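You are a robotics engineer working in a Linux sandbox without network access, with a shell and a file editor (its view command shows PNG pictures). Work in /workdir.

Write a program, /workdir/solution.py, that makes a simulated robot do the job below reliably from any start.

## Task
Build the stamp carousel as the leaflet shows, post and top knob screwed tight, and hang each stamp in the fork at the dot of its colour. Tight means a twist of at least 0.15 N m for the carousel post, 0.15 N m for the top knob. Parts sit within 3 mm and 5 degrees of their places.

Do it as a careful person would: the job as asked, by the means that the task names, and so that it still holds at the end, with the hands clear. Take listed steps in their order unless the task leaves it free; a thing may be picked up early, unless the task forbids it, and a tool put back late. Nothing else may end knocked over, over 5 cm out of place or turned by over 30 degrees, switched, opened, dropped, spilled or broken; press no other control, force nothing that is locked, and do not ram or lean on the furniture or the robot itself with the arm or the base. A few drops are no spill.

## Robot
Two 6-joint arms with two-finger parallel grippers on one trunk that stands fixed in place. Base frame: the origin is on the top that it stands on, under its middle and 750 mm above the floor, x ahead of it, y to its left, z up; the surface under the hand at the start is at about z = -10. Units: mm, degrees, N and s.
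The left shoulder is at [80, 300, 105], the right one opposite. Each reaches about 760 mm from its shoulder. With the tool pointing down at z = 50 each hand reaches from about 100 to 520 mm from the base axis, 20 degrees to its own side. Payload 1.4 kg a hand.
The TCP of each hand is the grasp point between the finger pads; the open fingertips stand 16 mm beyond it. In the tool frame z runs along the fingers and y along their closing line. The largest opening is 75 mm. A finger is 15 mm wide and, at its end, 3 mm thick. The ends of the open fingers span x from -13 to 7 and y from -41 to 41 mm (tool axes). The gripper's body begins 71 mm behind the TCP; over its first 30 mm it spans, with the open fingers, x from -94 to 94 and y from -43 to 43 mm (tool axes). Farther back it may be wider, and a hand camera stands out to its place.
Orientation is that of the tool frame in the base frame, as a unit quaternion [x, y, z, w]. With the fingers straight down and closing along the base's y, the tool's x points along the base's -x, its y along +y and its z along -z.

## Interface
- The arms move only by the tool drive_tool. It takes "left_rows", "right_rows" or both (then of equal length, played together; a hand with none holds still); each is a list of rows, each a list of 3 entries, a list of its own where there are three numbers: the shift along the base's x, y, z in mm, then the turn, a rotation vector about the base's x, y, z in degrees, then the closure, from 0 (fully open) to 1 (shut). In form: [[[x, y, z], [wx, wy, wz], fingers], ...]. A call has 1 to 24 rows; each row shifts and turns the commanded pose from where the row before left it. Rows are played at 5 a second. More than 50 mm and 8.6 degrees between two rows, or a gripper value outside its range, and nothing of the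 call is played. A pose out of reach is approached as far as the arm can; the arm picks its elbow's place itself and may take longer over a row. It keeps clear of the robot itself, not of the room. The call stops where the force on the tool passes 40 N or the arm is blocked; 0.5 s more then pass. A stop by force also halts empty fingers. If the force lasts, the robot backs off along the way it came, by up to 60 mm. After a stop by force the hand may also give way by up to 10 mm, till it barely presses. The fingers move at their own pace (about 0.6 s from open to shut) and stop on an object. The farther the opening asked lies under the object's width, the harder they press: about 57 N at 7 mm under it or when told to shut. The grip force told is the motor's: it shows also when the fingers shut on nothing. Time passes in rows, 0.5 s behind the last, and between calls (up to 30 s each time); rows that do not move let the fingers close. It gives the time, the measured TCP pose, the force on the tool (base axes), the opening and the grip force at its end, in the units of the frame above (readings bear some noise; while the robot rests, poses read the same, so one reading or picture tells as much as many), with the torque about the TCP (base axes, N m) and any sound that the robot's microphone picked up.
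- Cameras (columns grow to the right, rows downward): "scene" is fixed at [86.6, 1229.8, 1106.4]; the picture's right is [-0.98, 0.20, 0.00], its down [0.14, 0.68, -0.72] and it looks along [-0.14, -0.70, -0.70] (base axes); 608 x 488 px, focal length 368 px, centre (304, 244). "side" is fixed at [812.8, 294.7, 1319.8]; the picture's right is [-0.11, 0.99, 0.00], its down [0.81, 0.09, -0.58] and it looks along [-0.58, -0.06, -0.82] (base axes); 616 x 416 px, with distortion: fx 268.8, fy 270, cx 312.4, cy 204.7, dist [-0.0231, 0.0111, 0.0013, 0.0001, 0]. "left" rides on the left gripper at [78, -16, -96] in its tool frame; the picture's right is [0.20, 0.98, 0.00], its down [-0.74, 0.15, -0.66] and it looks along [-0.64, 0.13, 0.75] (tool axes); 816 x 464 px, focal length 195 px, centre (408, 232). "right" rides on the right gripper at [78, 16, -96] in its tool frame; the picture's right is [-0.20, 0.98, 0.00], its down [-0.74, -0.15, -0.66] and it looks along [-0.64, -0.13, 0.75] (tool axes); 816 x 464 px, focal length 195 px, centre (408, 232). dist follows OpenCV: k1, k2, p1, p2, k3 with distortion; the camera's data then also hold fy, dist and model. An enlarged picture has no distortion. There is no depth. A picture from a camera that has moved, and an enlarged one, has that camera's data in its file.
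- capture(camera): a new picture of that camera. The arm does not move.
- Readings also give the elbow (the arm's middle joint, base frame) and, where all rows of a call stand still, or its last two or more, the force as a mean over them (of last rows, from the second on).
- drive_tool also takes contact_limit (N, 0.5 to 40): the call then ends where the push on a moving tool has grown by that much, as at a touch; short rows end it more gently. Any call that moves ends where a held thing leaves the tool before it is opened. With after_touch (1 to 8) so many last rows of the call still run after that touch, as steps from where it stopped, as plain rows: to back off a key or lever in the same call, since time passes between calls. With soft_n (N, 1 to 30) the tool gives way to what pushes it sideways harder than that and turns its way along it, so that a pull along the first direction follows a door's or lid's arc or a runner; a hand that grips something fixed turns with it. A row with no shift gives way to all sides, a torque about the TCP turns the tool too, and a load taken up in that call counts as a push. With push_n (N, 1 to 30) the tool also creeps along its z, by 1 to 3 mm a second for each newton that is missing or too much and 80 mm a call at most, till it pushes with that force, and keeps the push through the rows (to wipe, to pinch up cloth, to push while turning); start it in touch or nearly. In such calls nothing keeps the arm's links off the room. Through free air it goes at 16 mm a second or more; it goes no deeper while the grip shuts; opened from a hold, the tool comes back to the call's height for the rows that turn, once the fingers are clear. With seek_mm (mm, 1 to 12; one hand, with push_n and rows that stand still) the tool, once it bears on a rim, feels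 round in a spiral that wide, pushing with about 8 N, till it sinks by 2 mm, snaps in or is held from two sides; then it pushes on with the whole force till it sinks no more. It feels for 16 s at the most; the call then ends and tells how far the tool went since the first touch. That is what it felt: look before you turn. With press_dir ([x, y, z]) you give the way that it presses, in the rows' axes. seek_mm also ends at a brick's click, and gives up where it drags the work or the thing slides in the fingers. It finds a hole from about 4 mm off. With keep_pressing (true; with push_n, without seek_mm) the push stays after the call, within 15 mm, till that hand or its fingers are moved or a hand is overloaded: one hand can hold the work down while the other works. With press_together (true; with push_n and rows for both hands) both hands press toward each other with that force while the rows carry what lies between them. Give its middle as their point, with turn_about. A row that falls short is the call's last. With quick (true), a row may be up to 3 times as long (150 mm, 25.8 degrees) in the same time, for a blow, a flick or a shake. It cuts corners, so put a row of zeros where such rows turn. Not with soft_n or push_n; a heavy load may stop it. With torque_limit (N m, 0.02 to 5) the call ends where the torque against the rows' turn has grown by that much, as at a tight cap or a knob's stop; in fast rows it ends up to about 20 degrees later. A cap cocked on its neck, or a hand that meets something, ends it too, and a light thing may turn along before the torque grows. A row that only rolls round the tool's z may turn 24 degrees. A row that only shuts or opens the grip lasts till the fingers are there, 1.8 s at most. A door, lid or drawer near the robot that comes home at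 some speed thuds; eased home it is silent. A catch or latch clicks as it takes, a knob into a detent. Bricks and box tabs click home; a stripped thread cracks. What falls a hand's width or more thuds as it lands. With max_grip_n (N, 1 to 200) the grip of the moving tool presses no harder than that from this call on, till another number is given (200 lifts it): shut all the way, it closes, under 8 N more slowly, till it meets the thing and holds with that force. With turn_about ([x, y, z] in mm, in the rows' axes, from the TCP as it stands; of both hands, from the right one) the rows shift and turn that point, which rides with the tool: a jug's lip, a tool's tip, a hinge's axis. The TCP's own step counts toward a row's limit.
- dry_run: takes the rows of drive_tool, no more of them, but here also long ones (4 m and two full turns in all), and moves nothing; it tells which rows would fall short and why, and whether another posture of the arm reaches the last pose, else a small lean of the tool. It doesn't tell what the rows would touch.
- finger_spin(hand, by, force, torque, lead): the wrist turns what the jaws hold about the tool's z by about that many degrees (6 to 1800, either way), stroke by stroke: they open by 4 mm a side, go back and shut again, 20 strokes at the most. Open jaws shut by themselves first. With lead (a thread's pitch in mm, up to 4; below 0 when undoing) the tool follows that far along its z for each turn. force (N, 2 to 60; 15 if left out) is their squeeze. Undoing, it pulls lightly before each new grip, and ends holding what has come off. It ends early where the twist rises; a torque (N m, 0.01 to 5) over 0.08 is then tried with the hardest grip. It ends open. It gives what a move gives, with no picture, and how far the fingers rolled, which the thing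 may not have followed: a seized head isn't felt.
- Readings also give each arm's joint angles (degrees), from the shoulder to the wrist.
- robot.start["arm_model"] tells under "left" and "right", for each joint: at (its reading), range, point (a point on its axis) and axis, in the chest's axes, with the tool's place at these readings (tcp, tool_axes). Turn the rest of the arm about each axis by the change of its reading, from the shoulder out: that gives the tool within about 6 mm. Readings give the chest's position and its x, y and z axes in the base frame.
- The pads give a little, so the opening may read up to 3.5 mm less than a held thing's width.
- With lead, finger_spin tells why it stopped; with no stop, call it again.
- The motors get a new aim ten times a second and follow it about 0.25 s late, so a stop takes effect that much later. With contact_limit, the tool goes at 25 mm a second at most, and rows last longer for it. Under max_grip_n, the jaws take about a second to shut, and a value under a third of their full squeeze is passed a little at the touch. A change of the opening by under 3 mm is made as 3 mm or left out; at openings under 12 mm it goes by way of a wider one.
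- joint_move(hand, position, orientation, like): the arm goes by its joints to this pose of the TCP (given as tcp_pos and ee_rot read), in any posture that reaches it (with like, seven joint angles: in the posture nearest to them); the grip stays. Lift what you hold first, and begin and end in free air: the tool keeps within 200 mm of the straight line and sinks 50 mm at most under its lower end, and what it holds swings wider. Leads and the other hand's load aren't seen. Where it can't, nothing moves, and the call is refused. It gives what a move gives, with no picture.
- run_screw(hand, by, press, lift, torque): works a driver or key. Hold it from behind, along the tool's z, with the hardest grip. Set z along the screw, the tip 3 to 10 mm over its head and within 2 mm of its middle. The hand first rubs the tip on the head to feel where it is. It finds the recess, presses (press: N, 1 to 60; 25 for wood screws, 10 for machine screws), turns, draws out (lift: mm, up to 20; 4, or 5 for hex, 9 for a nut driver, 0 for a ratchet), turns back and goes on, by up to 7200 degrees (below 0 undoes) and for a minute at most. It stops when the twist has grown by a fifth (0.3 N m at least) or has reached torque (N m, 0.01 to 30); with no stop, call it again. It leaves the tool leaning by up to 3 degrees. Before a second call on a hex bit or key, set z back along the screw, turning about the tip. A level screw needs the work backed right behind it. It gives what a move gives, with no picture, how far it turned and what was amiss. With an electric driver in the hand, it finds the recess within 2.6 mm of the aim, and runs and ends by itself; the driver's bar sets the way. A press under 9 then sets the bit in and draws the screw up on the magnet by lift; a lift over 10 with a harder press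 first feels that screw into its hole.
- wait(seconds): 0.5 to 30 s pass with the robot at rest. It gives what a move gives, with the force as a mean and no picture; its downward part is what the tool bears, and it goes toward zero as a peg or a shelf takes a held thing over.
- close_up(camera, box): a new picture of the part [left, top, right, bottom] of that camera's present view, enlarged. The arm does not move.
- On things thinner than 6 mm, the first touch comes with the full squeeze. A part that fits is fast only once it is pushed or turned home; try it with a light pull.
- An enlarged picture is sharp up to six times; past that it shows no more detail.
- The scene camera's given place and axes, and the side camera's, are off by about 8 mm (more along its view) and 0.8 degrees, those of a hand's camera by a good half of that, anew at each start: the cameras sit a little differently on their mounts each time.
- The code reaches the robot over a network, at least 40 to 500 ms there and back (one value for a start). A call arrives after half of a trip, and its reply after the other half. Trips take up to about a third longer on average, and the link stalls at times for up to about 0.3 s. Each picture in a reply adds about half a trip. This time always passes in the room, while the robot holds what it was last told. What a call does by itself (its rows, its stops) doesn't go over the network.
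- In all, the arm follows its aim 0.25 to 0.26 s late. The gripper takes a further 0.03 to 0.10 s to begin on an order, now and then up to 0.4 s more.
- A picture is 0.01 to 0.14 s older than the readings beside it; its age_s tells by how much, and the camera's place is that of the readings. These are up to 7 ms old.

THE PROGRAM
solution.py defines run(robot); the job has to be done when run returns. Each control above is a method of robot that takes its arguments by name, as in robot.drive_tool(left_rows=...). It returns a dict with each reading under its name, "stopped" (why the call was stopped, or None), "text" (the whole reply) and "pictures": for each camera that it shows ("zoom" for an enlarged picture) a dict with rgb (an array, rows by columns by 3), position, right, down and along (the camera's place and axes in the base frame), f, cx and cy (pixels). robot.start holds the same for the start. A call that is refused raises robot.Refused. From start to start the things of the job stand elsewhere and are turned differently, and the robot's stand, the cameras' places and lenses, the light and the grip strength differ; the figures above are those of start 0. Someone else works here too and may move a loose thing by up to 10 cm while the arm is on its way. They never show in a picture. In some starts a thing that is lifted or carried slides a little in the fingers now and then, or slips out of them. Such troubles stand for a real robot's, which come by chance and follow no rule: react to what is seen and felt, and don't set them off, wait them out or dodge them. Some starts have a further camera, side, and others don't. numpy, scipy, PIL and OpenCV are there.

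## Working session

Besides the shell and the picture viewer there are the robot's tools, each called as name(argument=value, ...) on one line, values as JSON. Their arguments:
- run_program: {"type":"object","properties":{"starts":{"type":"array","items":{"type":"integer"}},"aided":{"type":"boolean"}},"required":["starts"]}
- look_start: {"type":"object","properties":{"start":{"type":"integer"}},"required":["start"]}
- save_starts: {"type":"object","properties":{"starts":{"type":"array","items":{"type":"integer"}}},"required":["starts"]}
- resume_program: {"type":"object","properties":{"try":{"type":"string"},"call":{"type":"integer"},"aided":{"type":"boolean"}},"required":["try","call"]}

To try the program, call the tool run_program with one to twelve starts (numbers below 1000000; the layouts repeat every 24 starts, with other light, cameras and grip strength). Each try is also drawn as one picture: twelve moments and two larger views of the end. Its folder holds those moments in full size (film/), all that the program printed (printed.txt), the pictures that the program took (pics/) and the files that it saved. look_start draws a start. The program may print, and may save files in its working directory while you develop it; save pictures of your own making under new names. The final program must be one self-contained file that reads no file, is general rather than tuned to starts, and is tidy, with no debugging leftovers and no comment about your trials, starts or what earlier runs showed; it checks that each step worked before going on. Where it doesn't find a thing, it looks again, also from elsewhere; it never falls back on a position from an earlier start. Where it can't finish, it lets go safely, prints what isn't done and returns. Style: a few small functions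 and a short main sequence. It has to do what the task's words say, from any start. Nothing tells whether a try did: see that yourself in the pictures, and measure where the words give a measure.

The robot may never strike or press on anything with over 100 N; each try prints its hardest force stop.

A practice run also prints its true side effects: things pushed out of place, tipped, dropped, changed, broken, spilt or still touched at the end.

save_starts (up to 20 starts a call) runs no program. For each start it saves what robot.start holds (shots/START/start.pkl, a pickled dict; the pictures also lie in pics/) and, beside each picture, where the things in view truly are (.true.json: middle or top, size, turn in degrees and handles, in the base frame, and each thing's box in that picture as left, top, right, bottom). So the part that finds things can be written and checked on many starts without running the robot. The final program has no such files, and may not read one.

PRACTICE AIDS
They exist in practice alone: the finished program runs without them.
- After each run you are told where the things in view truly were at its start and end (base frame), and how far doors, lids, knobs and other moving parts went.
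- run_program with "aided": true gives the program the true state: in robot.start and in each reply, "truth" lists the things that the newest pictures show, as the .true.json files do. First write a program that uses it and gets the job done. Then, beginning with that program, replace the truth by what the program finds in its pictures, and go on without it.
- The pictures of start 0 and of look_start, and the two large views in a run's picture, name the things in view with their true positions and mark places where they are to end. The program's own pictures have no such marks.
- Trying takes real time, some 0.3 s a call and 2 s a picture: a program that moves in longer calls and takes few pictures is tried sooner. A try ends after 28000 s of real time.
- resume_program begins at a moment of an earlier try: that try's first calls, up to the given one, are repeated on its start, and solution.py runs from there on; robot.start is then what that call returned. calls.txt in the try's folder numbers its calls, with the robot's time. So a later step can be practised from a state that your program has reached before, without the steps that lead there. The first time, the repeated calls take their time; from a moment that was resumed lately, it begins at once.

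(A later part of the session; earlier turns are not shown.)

```bash
cd /workdir && wc -l src/*.py dev/*.py
```

```text
   116 src/10_geom.py
    56 src/15_kin.py
   151 src/20_arm.py
   158 src/25_parts.py
   160 src/30_view.py
   106 src/35_calib.py
   178 src/40_plan.py
    65 src/50_survey.py
   170 src/60_skills.py
    85 src/70_build.py
    12 src/80_main.py
    50 dev/a1.py
     7 dev/a2.py
    41 dev/a3.py
    38 dev/a4.py
    59 dev/aid.py
    16 dev/b1.py
     5 dev/b2.py
    16 dev/b3.py
    41 dev/b4.py
    28 dev/b5.py
     8 dev/b6.py
    14 dev/c1.py
     6 dev/c2.py
    10 dev/c3.py
    14 dev/c4.py
     9 dev/c5.py
    12 dev/c6.py
     9 dev/c7.py
    21 dev/c8.py
    15 dev/cr.py
    17 dev/d1.py
    10 dev/d2.py
     8 dev/dr.py
     7 dev/dr2.py
    27 dev/e1.py
    22 dev/e2.py
    12 dev/e3.py
    25 dev/e4.py
    17 dev/e5.py
    19 dev/f1.py
    36 dev/f2.py
    16 dev/f3.py
    22 dev/g1.py
     7 dev/g1a.py
    17 dev/g2.py
    15 dev/g3.py
    23 dev/kin0.py
    75 dev/lib0.py
   127 dev/off.py
    39 dev/rec.py
     9 dev/show.py
    48 dev/sim.py
     8 dev/truth.py
    37 dev/v0.py
  2319 total
```

```bash
cd /workdir && cat src/10_geom.py src/15_kin.py src/20_arm.py
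```

```text
"""Builds the stamp carousel and hangs the stamps, guided by the hand cameras.

Poses are 4x4 matrices in a frame like the base frame, but with the desk top at z = 0.
A part's own frame has its origin in the middle of its underside and z along its axis.
Lengths are in mm and angles in degrees.
"""
import copy

import cv2
import numpy as np
from scipy import ndimage
from scipy.optimize import least_squares
from scipy.spatial.transform import Rotation

EX, EY, EZ = AXES = np.eye(3)


class Trouble(Exception):
    """A step did not work out."""


# ---------------------------------------------------------------- geometry

def norm(v):
    return np.sqrt(np.einsum("...i,...i", v, v))


def unit(v):
    return v / (norm(v)[..., None] + 1e-12)


def pose(position=(0, 0, 0), turn=(0, 0, 0)):
    """Poses from positions and rotation vectors."""
    position, turn = np.broadcast_arrays(position, turn)
    matrices = Rotation.from_rotvec(np.radians(turn).reshape(-1, 3)).as_matrix()
    T = np.zeros(turn.shape[:-1] + (4, 4))
    T[..., :3, :3], T[..., :3, 3], T[..., 3, 3] = matrices.reshape(turn.shape + (3,)), position, 1
    return T


def turned(axis, angle, position=(0, 0, 0)):
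    return pose(position, np.multiply.outer(angle, axis))


def lifted(T, height):
    return pose(np.multiply.outer(height, EZ)) @ T


def inv(T):
    return np.linalg.inv(T)


def apply(T, points):
    return np.asarray(points) @ T[:3, :3].T + T[:3, 3]


def nudged(T, twist):
    """T shifted by twist[:3] and turned about its own origin by twist[3:]."""
    out = pose(turn=twist[..., 3:]) @ T
    out[..., :3, 3] = T[..., :3, 3] + twist[..., :3]
    return out


def twist_between(A, B):
    turn = Rotation.from_matrix((B @ inv(A))[..., :3, :3]).as_rotvec(degrees=True)
    return np.concatenate([B[..., :3, 3] - A[..., :3, 3], turn], -1)


def aligned(T, axis=EZ):
    """T with its z turned onto an axis the short way."""
    cross = np.cross(T[:3, 2], axis)
    angle = np.degrees(np.arctan2(norm(cross), T[:3, 2] @ axis))
    return nudged(T, np.r_[0, 0, 0, angle * unit(cross + 1e-9 * T[:3, 0])])


def lean(T):
    return np.degrees(np.arccos(np.clip(T[..., 2, 2], -1, 1)))


def heading(angle):
    a = np.radians(angle)
    return np.stack([np.cos(a), np.sin(a), 0 * a], -1)


def bearing(v):
    return np.degrees(np.arctan2(v[..., 1], v[..., 0]))


def wrap(angle):
    return (angle + 180) % 360 - 180


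def grid(*axes):
    return np.stack(np.meshgrid(*axes, indexing="ij"), -1).reshape(-1, len(axes)).astype(float)


def segments(corners, step):
    """Points along a polyline, with its direction at each."""
    corners = np.asarray(corners, float)
    points, along = [], []
    for a, b in zip(corners, corners[1:]):
        n = max(1, int(norm(b - a) / step))
        points.append(a + np.outer((np.arange(n) + .5) / n, b - a))
        along.append(np.tile(unit(b - a), (n, 1)))
    return np.vstack(points), np.vstack(along)


def circle(centre, radius, step):
    angles = np.linspace(0, 360, max(12, int(6.3 * radius / step)), endpoint=False)
    return centre + radius * heading(angles), heading(angles + 90)


def joined(edges):
    return tuple(np.vstack(column) for column in zip(*edges))


# ---------------------------------------------------------------- kinematics

JOINTS = [((0, 0, 0), EZ), ((20, 0, 0), EY), ((0, 0, 264), EY),
          ((245, 0, 60), EY), ((74, 0, 0), EZ), ((0, 0, 0), EX)]
FLANGE = pose((166.3, 0, -44), (0, 90, 0))
LOWEST = np.array([-140, -80, -58, -85, -85, -116])
HIGHEST = np.array([140, 110, 82, 86, 85, 116])
MASSES = [(0, (0, 0, 0)), (1.3, (0, 0, 132)), (1, (122, 0, 30)),
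          (.45, (74, 0, 0)), (.9, (56, 0, 0)), (.2, (86, 0, -44))]


def links(q):
    """The poses of the six links and of the tool, from the shoulder's mount."""
    T, frames = np.eye(4), []
    for angle, (offset, axis) in zip(np.moveaxis(q, -1, 0), JOINTS):
        T = T @ turned(axis, angle, offset)
        frames.append(T)
    return frames + [T @ FLANGE]


def joints(T):
    """The angles that give a tool pose; the elbow comes out straight where it is too far."""
    W = T @ inv(FLANGE)
    wrist = W[..., :3, 3]
    swing = bearing(wrist)
    R = turned(EZ, -swing) @ W
    pitch = np.arctan2(-R[..., 2, 0], R[..., 0, 0])
    yaw = np.arcsin(np.clip(R[..., 1, 0], -1, 1))
    roll = np.arctan2(-R[..., 1, 2], R[..., 1, 1])
    out = norm(wrist[..., :2]) - 20 - 74 * np.cos(pitch)
    up = wrist[..., 2] + 74 * np.sin(pitch)
    upper, fore = 264, np.hypot(245, 60)
    bend = np.arccos(np.clip((out ** 2 + up ** 2 - upper ** 2 - fore ** 2) / (2 * upper * fore), -1, 1))
    shoulder = np.arctan2(out, up) - np.arctan2(fore * np.sin(bend), upper + fore * np.cos(bend))
    elbow = bend - np.arctan2(245, 60)
    angles = np.radians(swing), shoulder, elbow, pitch - shoulder - elbow, yaw, roll
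    return np.degrees(np.stack(angles, -1))


def slack(q):
    return np.minimum(q - LOWEST, HIGHEST - q).min(-1)


def torques(frames, point, force, carried_by=6):
    """The joints' torques (N m) under a force at a point."""
    moments = [(np.cross(point - T[..., :3, 3], force) * (T[..., :3, :3] @ axis)).sum(-1)
               for T, (_, axis) in zip(frames, JOINTS)]
    return np.stack(moments, -1) / 1000 * (np.arange(6) < carried_by)


def weight(q):
    frames = links(q)
    return sum(torques(frames, frames[i][..., :3, :] @ (*centre, 1), -9.81 * mass * EZ, i + 1)
               for i, (mass, centre) in enumerate(MASSES) if mass)


# ---------------------------------------------------------------- arms

# An arm's calibration, by rows: joint offsets, sag per N m, play, mount twist, camera twist.
USUAL = np.array([[0, 0, 0, -1, 0, 0], [0, .04, .06, .22, .85, 0], [.15, 0, 0, .1, .15, .3],
                  [0, 0, 5, 0, -.8, 0], [0, 0, 0, 0, 0, 0]])
SPREAD = np.array([[.7, .7, .7, 2.5, 2.5, 2.5], [0, .04, .08, .3, .5, 0], [.07, .03, .03, .07, .1, .2],
                   [3, 3, 6, .5, .5, .1], [4, 4, 4, .5, .5, .5]])
CAMERAS = {"left": pose((77.9, -16.6, -96.8), (-34.32, -27.94, 74.72)),
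           "right": pose((78.7, 17.3, -96.9), (-29.5, -36.24, 96.83))}
STIFFNESS = np.radians([80, 80, 80, 10, 10, 10])
ROCKING = np.outer(np.r_[np.repeat(1.9 * (-.9) ** np.arange(11), 2), 0, 0], (-1, -1, 1, -1, 1, -1))
WIDE_OPEN = 75


class Arm:
    """Moves an arm by its true joint angles, q, making up for its errors and its friction."""

    def __init__(self, robot, name):
        self.robot, self.name = robot, name
        self.nominal_mount = pose((60, 300 if name == "left" else -300, 105))
        self.calibration, self.play, self.load = USUAL.copy(), np.zeros(6), None
        self.bias, self.balance = np.zeros(6), np.ones(3)
        self.motors = self.aim = self.reading(robot.start)
        self.gap = self.opening = robot.start[name + "_finger_gap"]
        self.command, self.ready, self.twist, self.berth = None, False, 0, self.q

    @property
    def mount(self):
        return nudged(self.nominal_mount, self.calibration[3])

    @property
    def camera(self):
        return nudged(CAMERAS[self.name], self.calibration[4])

    @property
    def q(self):
        return self.motors + self.error(self.motors, self.play)

    @property
    def tool(self):
        return self.tool_at(self.motors, self.play)

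    def error(self, motors, play):
        offset, sag, backlash = self.calibration[:3]
        return offset + sag * weight(motors) - backlash * play

    def tool_at(self, motors, play):
        return self.mount @ links(motors + self.error(motors, play))[-1]

    def solve(self, T):
        return joints(inv(self.mount) @ T)

    def slack(self, q):
        return slack(q - self.calibration[0])

    def lead(self, q, sense):
        """How far each motor's aim must lead for the joint to move up (sense 1) or down (-1)."""
        frames = links(q)
        load = torques(frames, frames[-1][..., :3, 3], -(self.load.newtons if self.load else 0) * EZ)
        band = [.4, .31, .34, .6, .7, .75] + abs(weight(q) + load) * [0, .115, .125, .65, .72, 0]
        return sense * band + self.bias - (.03 * weight(q) + load) / STIFFNESS

    def reading(self, reply):
        turn = Rotation.from_quat(reply[self.name + "_ee_rot"]).as_rotvec(degrees=True)
        return joints(inv(self.nominal_mount) @ pose(reply[self.name + "_tcp_pos"], turn))

    def take(self, reply):
        motors = self.reading(reply)
        self.play = np.clip(self.play + 4 * np.sign(self.aim - motors) * abs(motors - self.motors), -1, 1)
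        self.motors, self.gap = motors, reply[self.name + "_finger_gap"]
        self.twist = reply[self.name + "_wrist_torque"][2]
        if self.load:
            self.load.T = self.tool @ self.load.in_hand

    def reset_aim(self):
        """Makes the commanded pose known again by setting it to where the arm is."""
        self.aim = np.clip(self.motors, LOWEST - 1, HIGHEST + 1)
        T = self.command = self.nominal_mount @ links(self.aim)[-1]
        like = self.robot.wait(seconds=.5)[self.name + "_joint angles"]
        self.take(self.robot.joint_move(hand=self.name, position=T[:3, 3].tolist(), like=like,
                                        orientation=Rotation.from_matrix(T[:3, :3]).as_quat().tolist()))

    def row(self, aim):
        """The row that leads to an aim, rounded as the robot rounds it so that no error adds up."""
        step = twist_between(self.command, self.nominal_mount @ links(aim)[-1])
        shift, turn = step[:3].round(1), step[3:].round(2)
        self.aim, self.command = aim, nudged(self.command, np.r_[shift, turn])
        return [shift.tolist(), turn.tolist(), float(np.clip(1 - self.opening / WIDE_OPEN, 0, 1))]

    def drive(self, aims, **options):
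        """Plays motor aims, one to a row."""
        if self.command is None:
            self.reset_aim()
        for first in range(0, len(aims), 24):
            rows = [self.row(aim) for aim in aims[first:first + 24]]
            reply = self.robot.drive_tool(**{self.name + "_rows": rows}, **options)
            self.take(reply)
            if reply["stopped"] or "out of reach" in reply["text"]:
                self.aim, self.command = self.motors, None
                raise Trouble(reply["stopped"] or "out of reach")

    def paced(self, aims, pace):
        """Evenly spaced aims along a chain of them, then a short rest."""
        aims = resampled(np.vstack([self.aim, aims]), 8 * len(aims))
        T = links(aims)[-1]
        steps = twist_between(T[:-1], T[1:])
        way = np.r_[0, np.cumsum(np.maximum(norm(steps[:, :3]) / 45, norm(steps[:, 3:]) / 8) + 1e-6)]
        return np.vstack([resampled(aims, int(way[-1] / pace) + 1, way)[1:]] + 4 * [aims[-1]])

    def aims(self, q, sense):
        if self.slack(q).min() < -6:
            raise Trouble("out of reach")
        return np.clip(q - self.error(q, sense) + self.lead(q, sense), LOWEST - 1.8, HIGHEST + 1.8)

    def follow(self, path, pace=1., **options):
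        sense = np.zeros((len(path) + 1, 6))
        for i, step in enumerate(np.diff(np.vstack([self.q, path]), axis=0)):
            sense[i + 1] = np.clip(sense[i] + step / .15, -1, 1)
        self.drive(self.paced(self.aims(path, sense[1:]), pace), **options)

    def through(self, poses, pace=.25, **options):
        self.follow(self.solve(poses), pace, **options)

    def line(self, goal, pace=.25):
        self.through(nudged(self.tool, np.outer(np.linspace(0, 1, 13)[1:], twist_between(self.tool, goal))), pace)

    def rock(self, goal):
        """Eases the tool onto a nearby pose with small fading swings, which cancel the friction."""
        self.drive(self.aims(self.solve(goal), ROCKING), quick=True)
        self.play = np.zeros(6)

    def settle(self, goal, tolerance=1.5):
        """Brings the tool to a pose in free air."""
        if norm(twist_between(self.tool, goal)) > 6:
            self.line(goal)
        for _ in range(3):
            self.rock(goal)
            self.bias += .45 * (self.aim - self.motors - self.lead(self.q, 0)).clip(-1, 1)
            if norm(twist_between(self.tool, goal)) < tolerance:
                break

    def grip(self, opening, force=200):
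        self.opening = opening
        self.drive(3 * [self.aim], max_grip_n=force)


def resampled(path, steps, way=None):
    way = np.arange(len(path)) if way is None else way
    return np.stack([np.interp(np.linspace(0, way[-1], steps + 1), way, column) for column in path.T], -1)
```

```bash
cd /workdir && cat src/25_parts.py src/30_view.py src/35_calib.py
```

```text
# ---------------------------------------------------------------- shapes

# The dots, anticlockwise round the wheel, as they look where its grey is 130.
COLOURS = {"red": (150, 45, 45), "blue": (40, 60, 140), "green": (35, 100, 55), "yellow": (190, 145, 30),
           "purple": (95, 50, 120), "white": (200, 195, 175), "orange": (190, 85, 35), "black": (45, 45, 45)}
BOARD = 8


class Body:
    """A solid with a pose T. Subclasses give its bounds, edges and distance."""
    T, leeway = None, 1

    def hides(self, points, eye):
        start = apply(inv(self.T), points)
        ray = apply(inv(self.T), eye) - start + 1e-9
        walls = (self.bounds[:, None] - start) / ray
        near, far = walls.min(0).max(1).clip(0), walls.max(0).min(1).clip(max=1)
        crossing = far > near
        depths = np.linspace(near[crossing], far[crossing], 40)
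        crossing[crossing] = self.holds(start[crossing] + depths[..., None] * ray[crossing]).any(0)
        return crossing

    def holds(self, points):
        return self.distance(points) < -.15


class Box(Body):
    def __init__(self, low, high, T=None):
        self.bounds, self.T = np.array([low, high], float), T

    def distance(self, points):
        beyond = np.maximum(self.bounds[0] - points, points - self.bounds[1])
        return norm(beyond.clip(0)) + beyond.max(-1).clip(max=0)

    def edges(self, eye, step):
        corners = grid(*self.bounds.T)
        return [segments(corners[[i, i | bit]], step) for i in range(8) for bit in (1, 2, 4) if not i & bit]


class Board(Box):
    """A flat top, which the fingertips may come nearer to than to other things."""
    leeway = 4

    def __init__(self, width, length, T=None):
        super().__init__((-width / 2, -length / 2, -400), (width / 2, length / 2, 0), T)

    def edges(self, eye, step):
        return [segments(grid(*self.bounds.T)[[1, 3, 7, 5, 1]], step)]


class Leaflet(Box):
    def __init__(self, T):
        super().__init__((-210, 0, 0), (210, 120, 297), T)

    def edges(self, eye, step):
        return [segments(grid(*self.bounds.T)[[0, 1, 5, 4, 0]], step)]


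class Balls(Body):
    def __init__(self, centres, radii):
        self.centres, self.radii, self.T = centres, radii, np.eye(4)
        self.bounds = np.array([centres.min(0) - radii.max(), centres.max(0) + radii.max()])

    def distance(self, points):
        return np.min([norm(points - centre) - r for centre, r in zip(self.centres, self.radii)], 0)


class Part(Body):
    """A turned part: a profile of (radius, height), a bore, and where it is pinched."""

    def __init__(self, name, profile, bore=0, pinch=0, newtons=.2):
        self.name, self.profile, self.bore, self.pinch = name, np.array(profile, float), bore, pinch
        self.radius, self.height = self.profile.max(0)
        self.width = 2 * np.interp(pinch, *self.profile.T[::-1])
        self.bounds = np.array([[-self.radius, -self.radius, 0], [self.radius, self.radius, self.height]])
        self.bands = [(a, b) for a, b in zip(self.profile, self.profile[1:]) if b[1] - a[1] > 3]
        self.newtons, self.in_hand, self.mounted = newtons, None, False

    @property
    def middle(self):
        return apply(self.T, self.height / 2 * EZ)

    def outline(self):
        return np.unique(joined(Part.edges(self, 99 * EX, 20) + self.edges(99 * EX, 20))[0], axis=0)

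    def distance(self, points):
        out, up = norm(points[..., :2]), points[..., 2]
        beyond = [(out - max(a[0], b[0]), np.maximum(a[1] - up, up - b[1])) for a, b in self.bands]
        return np.min([np.hypot(r.clip(0), z.clip(0)) + np.maximum(r, z).clip(max=0) for r, z in beyond], 0)

    def holds(self, points):
        out, up = norm(points[..., :2]), points[..., 2]
        wall = np.minimum(*(np.interp(up + d, *self.profile.T[::-1], 0, 0) for d in (-.15, .15)))
        return (out < wall - .15) & (out >= 1.04 * self.bore)

    def edges(self, eye, step):
        rims = [p for p in self.profile if p[0]] + [(self.bore, z) for z in (0, self.height) if self.bore]
        found = [circle(z * EZ, r, step) for r, z in rims]
        for (r0, z0), (r1, z1) in self.bands:
            facing = (r0 + (r1 - r0) * (eye[2] - z0) / (z1 - z0)) / (norm(eye[:2]) + 1e-9)
            if r1 and abs(facing) < 1:
                for side in heading(bearing(eye) + np.degrees(np.arccos(facing)) * np.array([-1, 1])):
                    found.append(segments([r0 * side + z0 * EZ, r1 * side + z1 * EZ], step))
        return found


class Stamp(Part):
    CHIN, block = 45.5, Box((-20, -10, 3), (20, 10, 17.2))

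    def __init__(self, colour):
        handle = [(7.35, 17.2), (4.5, 22), (4.5, self.CHIN), (11.5, self.CHIN), (11.5, 57.6), (0, 60)]
        super().__init__(colour + " stamp", handle, pinch=54.5)
        self.colour, self.radius = colour, 23
        self.bounds[:, 0] = -20, 20

    def distance(self, points):
        return np.minimum(super().distance(points), self.block.distance(points))

    def holds(self, points):
        return super().holds(points) | self.block.holds(points)

    def edges(self, eye, step):
        return super().edges(eye, step) + self.block.edges(eye, step)


class Wheel(Part):
    """Fork k points along 45 k degrees; COLOURS lists the dots in that order."""
    PLATE, DOT_RING, SLOT_END, SLOT_HALF = 4, 43, 62.8, 5.28

    def __init__(self):
        super().__init__("wheel", [(88.7, 0), (88.7, 4), (13.95, 4), (13.95, 18.85)], bore=4.2, pinch=13, newtons=2.3)

    def holds(self, points):
        across = heading((bearing(points) + 22.5) % 45 - 22.5) * norm(points[..., :2])[..., None]
        return super().holds(points) & ((across[..., 0] < self.SLOT_END) | (abs(across[..., 1]) > self.SLOT_HALF))

    def edges(self, eye, step):
        top = self.PLATE * EZ
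        found = [circle(self.height * EZ, r, step) for r in (self.bore, self.width / 2)]
        for out, side in zip(heading(45 * np.arange(8)), self.SLOT_HALF * heading(45 * np.arange(8) + 90)):
            found.append(circle(top + self.DOT_RING * out, 7.9, step))
            slot = [80 * out + side, self.SLOT_END * out + side, self.SLOT_END * out - side, 80 * out - side]
            found.append(segments(top + np.array(slot), step))
        return found


def make_parts():
    parts = [Part("foot", [(60, .3), (60, 12), (3, 16), (3, 26.9), (2.1, 27.8)]),
             Part("post", [(13.1, 0), (13.1, 14), (8, 17), (8, 52), (4, 52), (4, 91.9), (2.9, 91.9),
                           (2.9, 100.5), (2, 101.3)], pinch=38, newtons=1.3),
             Part("collar", [(12, 0), (12, 11)], bore=4.3, pinch=7.5),
             Wheel(),
             Part("spacer", [(11, 0), (11, 9.4)], bore=4.3, pinch=7),
             Part("knob", [(8.9, 0), (8.9, 12), (15.3, 12), (15, 22.2), (0, 25)], pinch=17),
             *map(Stamp, COLOURS)]
    return {part.name: part for part in parts}


# ---------------------------------------------------------------- pictures

# Cuts through a finger, in the tool's frame: z, back x, front x, thickness.
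FINGER = np.array([(16, -5.7, 5.7, 2.8), (-10.8, -30, 5.8, 7.6), (-22, -42, 6, 12.1), (-64, -94, 7, 31)])


def hand_blocks(gap):
    """Convex point sets that cover the hand as its own camera sees it."""
    blocks = [grid((-100, 7), (-50, 50), (-67, -120))]
    for side in (-1, 1):
        cuts = [grid((back - m, front + m), side * (gap / 2 + np.array([-m, thick + m])), [z + m])
                for (z, back, front, thick), m in zip(FINGER, (.6, .8, 1.2, 2.5))]
        blocks += [np.vstack(pair) for pair in zip(cuts, cuts[1:])]
    return blocks


def sample(image, uv):
    """The image's values at pixel positions; zero outside it."""
    flat = np.clip(uv, -9, 3e4).reshape(-1, 2).astype(np.float32)
    out = cv2.remap(image, np.resize(flat, (len(flat) // 512 + 1, 512, 2)), None, cv2.INTER_LINEAR)
    return out.reshape((-1,) + image.shape[2:])[:len(flat)].reshape(uv.shape[:-1] + image.shape[2:])


class View:
    """A new picture from a hand's camera, enlarged to a span in mm round a point if one is given."""

    def __init__(self, arm, point=None, span=None):
        if point is None:
            picture = arm.robot.capture(camera=arm.name)["pictures"][arm.name]
        else:
            picture = arm.robot.close_up(camera=arm.name, box=self.box(arm, point, span))["pictures"]["zoom"]
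        self.f, self.centre = picture["f"], np.array([picture["cx"], picture["cy"]]) - .5
        self.arm, self.state, self.gap = arm, (arm.motors, arm.play), arm.gap
        self.image = cv2.GaussianBlur(np.float32(picture["rgb"] * arm.balance), (0, 0), 1.0)
        self.locate()

    @staticmethod
    def box(arm, point, span):
        whole = arm.robot.start["pictures"][arm.name]
        size, v = np.array(whole["rgb"].shape[1::-1]), apply(inv(arm.tool @ arm.camera), point)
        depth = max(v[2], 1)
        half = size / 2 * np.clip(whole["f"] * span * norm(v) / depth ** 2 / size[1], 1 / 6, 1)
        middle = np.clip(whole["f"] * v[:2] / depth + (whole["cx"], whole["cy"]), half, size - half)
        return np.r_[middle - half, middle + half].round().astype(int).tolist()

    def locate(self):
        """Places the camera by the arm's present calibration, and masks the hand."""
        self.tool = self.arm.tool_at(*self.state)
        self.T = self.tool @ self.arm.camera
        self.eye = self.T[:3, 3]
        self.free = np.pad(np.full(np.array(self.image.shape[:2]) - 6, 2, np.uint8), 3)
        for block in hand_blocks(self.gap):
            outline = self.project(apply(self.tool, block)).clip(-3e4, 3e4).astype(np.int32)
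            cv2.fillConvexPoly(self.free, cv2.convexHull(outline), 1)

    def project(self, points):
        v = (points - self.eye) @ self.T[:3, :3]
        return self.centre + self.f * v[..., :2] / np.maximum(v[..., 2:], .01)

    def scale(self, point):
        """Pixels to the millimetre at a point."""
        return self.f / max((point - self.eye) @ self.T[:3, 2], 30)

    def open_at(self, points, uv):
        """Whether the hand leaves points in sight at the given pixels."""
        points, eye = apply(inv(self.tool), points), apply(inv(self.tool), self.eye)
        exits = points + (eye - points) * (5 - points[..., :1]) / (eye[0] - points[..., :1] + 1e-9)
        between = (np.maximum(abs(points), abs(exits))[..., 1] < self.gap / 2 + 1) & (exits[..., 2] > -60)
        return sample(self.free, uv) > ((points[..., 0] < 8) & ~between)

    def shows(self, points, bodies=()):
        shown = self.open_at(points, self.project(points))
        for body in bodies:
            shown[shown] = ~body.hides(points[shown], self.eye)
        return shown

    def edges(self, body, others=()):
        """The points of a body's edges that should be in sight, with their directions."""
        step = max(6 / self.scale(body.T[:3, 3]), norm(body.bounds[1] - body.bounds[0]) / 120)
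        points, along = joined(body.edges(apply(inv(body.T), self.eye), step))
        points, along = apply(body.T, points), along @ body.T[:3, :3].T
        shown = self.shows(points, {body, *others})
        return points[shown], along[shown]

    def trace(self, points, along):
        """Where edge points fall in the picture, and their normals there."""
        uv = self.project(points)
        return uv, unit(self.project(points + .1 * along) - uv)[:, ::-1] * [1, -1]

    def contrast(self, body, shifts, blur, others=()):
        """For each shift of a body, how well its edges stand out within blur (mm)."""
        points, along = (column[::len(column) // 120 + 1] for column in self.edges(body, others))
        across = self.trace(points, along)[1] * max(1.5, blur * self.scale(body.T[:3, 3]))
        uv = self.project(points + shifts[:, None])
        a, b = sample(self.image, uv + across), sample(self.image, uv - across)
        free = self.open_at(points, uv + across) & self.open_at(points, uv - across)
        step = (a - b) / ((a + b).mean(-1, keepdims=True) / 2 + 25) * free[..., None]
        step /= np.hypot(norm(step), .25)[..., None]
        return np.sqrt((step[:, 1:] * step[:, :-1]).sum(-1).clip(0)).sum(1) / (len(points) + 8)

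    def match(self, points, along, origin, reach):
        """Seeks each point's edge within reach (pixels) along its normal.

        Gives the offsets, how clear each edge is, and how the offsets answer to a twist about origin."""
        uv, normal = self.trace(points, along)
        k = np.arange(-reach - 1, reach + 1.01, .5)
        line, aside = uv[:, None] + k[:, None] * normal[:, None], normal[:, None, ::-1] * [1, -1]
        colour = sum(sample(self.image, line + a * aside) for a in (-2, 0, 2)) / 3
        slope = norm(colour[:, 2:] - colour[:, :-2]) / (colour.mean((1, 2))[:, None] + 25)
        a, b, c = slope[:, :-2], slope[:, 1:-1], slope[:, 2:]
        merit = b * (b >= a) * (b >= c) * np.exp(-(k[2:-2] / reach) ** 2) * self.open_at(points[:, None], line[:, 2:-2])
        best = np.arange(len(uv)), merit.argmax(1)
        a, b, c = a[best], b[best], c[best]
        offset = k[2:-2][best[1]] + .5 * np.clip(.5 * (a - c) / (a - 2 * b + c - 1e-9), -1, 1)
        pull = 10 * np.stack([((self.project(points + .1 * axis) - uv) * normal).sum(1) for axis in AXES], 1)
        return (offset, np.clip(b / .03, 0, 1) ** 2 * (merit[best] > 0),
                np.c_[pull, np.radians(np.cross(points - origin, pull))])


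def robust_step(matches, sofar, prior):
    """The twist that best meets the matched edges, and their information on it."""
    offset, clear, slope, noise = (np.concatenate(column) for column in zip(*matches))
    step = np.zeros(6)
    for widen in (3, 2, 1.5, 1, 1):
        trust = clear / noise ** 2 / (1 + ((offset - slope @ step) / (widen * noise)) ** 2) / 6
        information = slope.T * trust @ slope
        step = np.linalg.solve(information + prior, slope.T @ (trust * offset) - prior @ sofar)
    met = (abs(offset - slope @ step) < 1.5 * noise) * clear
    return step, information, met.sum() / (len(met) + 8)


def fit(bodies, views, spread, others=(), reach=3., frame=np.eye(4)):
    """Moves the bodies, as one, onto their edges in the views; spread is the doubt along the frame's axes.

    Gives the share of the edges that were met, and the information on the first body's pose."""
    start, axes = bodies[0].T, np.kron(np.eye(2), frame[:3, :3]) / spread
    within = [inv(start) @ body.T for body in bodies]
    for mm in np.r_[np.geomspace(reach, .5, 5), .5]:
        T, matches = bodies[0].T, []
        for view in views:
            pixels = np.clip(mm * view.scale(T[:3, 3]), 2, 30)
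            points, along = joined([view.edges(body, [*bodies, *others]) for body in bodies])
            matches.append((*view.match(points, along, T[:3, 3], pixels), np.full(len(points), pixels / 4)))
        step, information, share = robust_step(matches, twist_between(start, T), axes @ axes.T)
        for body, place in zip(bodies, within):
            body.T = nudged(T, step) @ place
    return share, information


def search(body, views, poses, radius, step, others=(), heights=(0,), axes=AXES):
    """Puts the body at the one of the poses, shifted within radius, whose edges stand out best."""
    span = step * np.arange(-(radius // step), radius // step + 1)
    shifts, scores = grid(span, span, heights) @ axes, []
    for body.T in poses:
        scores.append(np.mean([view.contrast(body, shifts, .6 * step, others) for view in views], 0))
    which, shift = np.unravel_index(np.argmax(scores), np.shape(scores))
    body.T = pose(shifts[shift]) @ poses[which]
    return np.max(scores)


# ---------------------------------------------------------------- calibration

class Fingers(Box):
    """The outline of the open fingers, which ties the camera to the tool."""

    def __init__(self, view):
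        super().__init__((-25, -50, -22), (6, 50, 16), view.tool)
        self.outline = np.array([(-24.3, .3, -5), (-5.7, 0, 16), (5.7, 0, 16), (5.7, 2.8, 16),
                                 (5.75, 7.6, -10.8), (5.9, 12.1, -22)]) + view.gap / 2 * EY

    def holds(self, points):
        return np.zeros(points.shape[:-1], bool)

    def edges(self, eye, step):
        return [segments(self.outline * (1, side, 1), step) for side in (-1, 1)]


class Sighting:
    """A fitted pose as the camera saw it, with weights for how sure each direction is."""

    def __init__(self, view, body, information, floor):
        self.body, self.state, self.seen = body, view.state, inv(view.T) @ body.T
        into_camera = np.kron(np.eye(2), view.T[:3, :3].T)
        doubt = into_camera @ inv(information + 1e-6 * np.eye(6)) @ into_camera.T
        self.weights = inv(np.linalg.cholesky(doubt + np.diag(np.repeat(floor, 3) ** 2)))

    def misfit(self, expected):
        return self.weights @ twist_between(self.seen, expected)


def calibrate(arm, fingers, sightings, loose):
    """Finds the arm's errors, and the places of the loose landmarks, that explain the sightings."""
    states = [np.array(column) for column in zip(*(s.state for s in sightings))]
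    starts = [body.T for body in loose]

    def misfits(x):
        arm.calibration = USUAL + SPREAD * x[:30].reshape(5, 6)
        for body, start, (dx, dy, turn) in zip(loose, starts, x[30:].reshape(-1, 3)):
            body.T = nudged(start, np.array([dx, dy, 0, 0, 0, turn * isinstance(body, Wheel)]))
        from_cameras = inv(arm.tool_at(*states) @ arm.camera) if sightings else []
        misses = [s.misfit(T @ s.body.T) for s, T in zip(sightings, from_cameras)]
        return np.concatenate([x[:30], x[30:] / 50, fingers.misfit(inv(arm.camera)),
                               *(miss / (1 + miss @ miss / 15) ** .35 for miss in misses)])

    guess = np.r_[((arm.calibration - USUAL) / (SPREAD + 1e-9)).ravel(), np.zeros(3 * len(loose))]
    misfits(least_squares(misfits, guess + 1e-3, ftol=1e-3, max_nfev=25, x_scale=1e3).x)


def sight_fingers(arm):
    view = View(arm, apply(arm.tool, (0, 0, 2)), 62)
    view.free[3:-3, 3:-3] = 2
    fingers = Fingers(view)
    search(fingers, [view], [view.tool], 10, 1.2, heights=np.arange(-12, 13, 2))
    share, information = fit([fingers], [view], (5, 5, 5, .5, .5, .5), reach=1.5)
    return Sighting(view, fingers, information * (share > .4), (.1, .05))


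def warmth(rgb):
    return (rgb[..., 0] - rgb[..., 2]) / (rgb[..., 0] + rgb[..., 2] + 30)


def spot_wheel(wheel, view, places):
    """Puts the wheel at the place where its ring of dots shows best. Gives a score up to 1."""
    places = places[view.shows(places) | view.shows(places + 30 * EX) | view.shows(places + 30 * EY)]
    if not len(places):
        return 0
    rings = [view.project(places[:, None] + wheel.PLATE * EZ + r * heading(9 * np.arange(40))) for r in (43, 56)]
    ratio = np.log((sample(view.image, rings[0]) + 12) / (sample(view.image, rings[1]) + 12))
    scores = sum(np.roll((1 - norm(ratio - np.log((np.float32(rgb) + 12) / 142))).clip(0), -5 * k, 1)
                 for k, rgb in enumerate(COLOURS.values())) / 8
    place, turn = np.unravel_index(scores.argmax(), scores.shape)
    wheel.T = turned(EZ, 9 * turn, places[place])
    return scores.max()


def spot_foot(foot, view, places):
    """Puts the foot at the place where a grey disc shows best on the wood. Gives a score up to 1."""
    places = places[norm(places[:, :2]) > 130]
    rings = [view.project(places[:, None] + 7 * EZ + r * heading(15 * np.arange(24))) for r in (25, 52, 72)]
    core, inner, outer = (warmth(sample(view.image, ring)) for ring in rings)
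    steps = np.clip((outer - np.maximum(core, inner)) / .18, -1, 1)
    scores = (steps * (sample(view.free, rings[1]) > 1) * (sample(view.free, rings[2]) > 1)).mean(1)
    foot.T = pose(places[scores > scores.max() - .04].mean(0))
    return scores.max()


def sight_landmark(arm, whole, body, spot):
    """Finds the wheel or the foot in a whole view and measures it in an enlarged one."""
    known, level = body.T, 8 if spot is spot_wheel else 0
    if known is None:
        places = grid(np.arange(120, 760, 5), np.arange(-330, 560, 5), [level])
    else:
        places = known[:3, 3] + grid(np.arange(-50, 51, 4), np.arange(-50, 51, 4), [0])
    sighting = None
    if spot(body, whole, places) > .4 and whole.shows(circle(body.T[:3, 3], 55, 15)[0]).mean() > .7:
        view = View(arm, body.T[:3, 3], 2 * body.radius + 40)
        search(body, [view], [body.T], 18, 3, heights=np.arange(-20, 21, 5))
        share, information = fit([body], [view], (30, 30, 30, 6, 6, 6 if level else .01), reach=4)
        if share > .45:
            sighting = Sighting(view, body, information, (.5, .15))
            if known is None:
                known = turned(EZ, bearing(body.T[:3, 0]), (*body.T[:2, 3], level))
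    body.T = known
    return sighting
```

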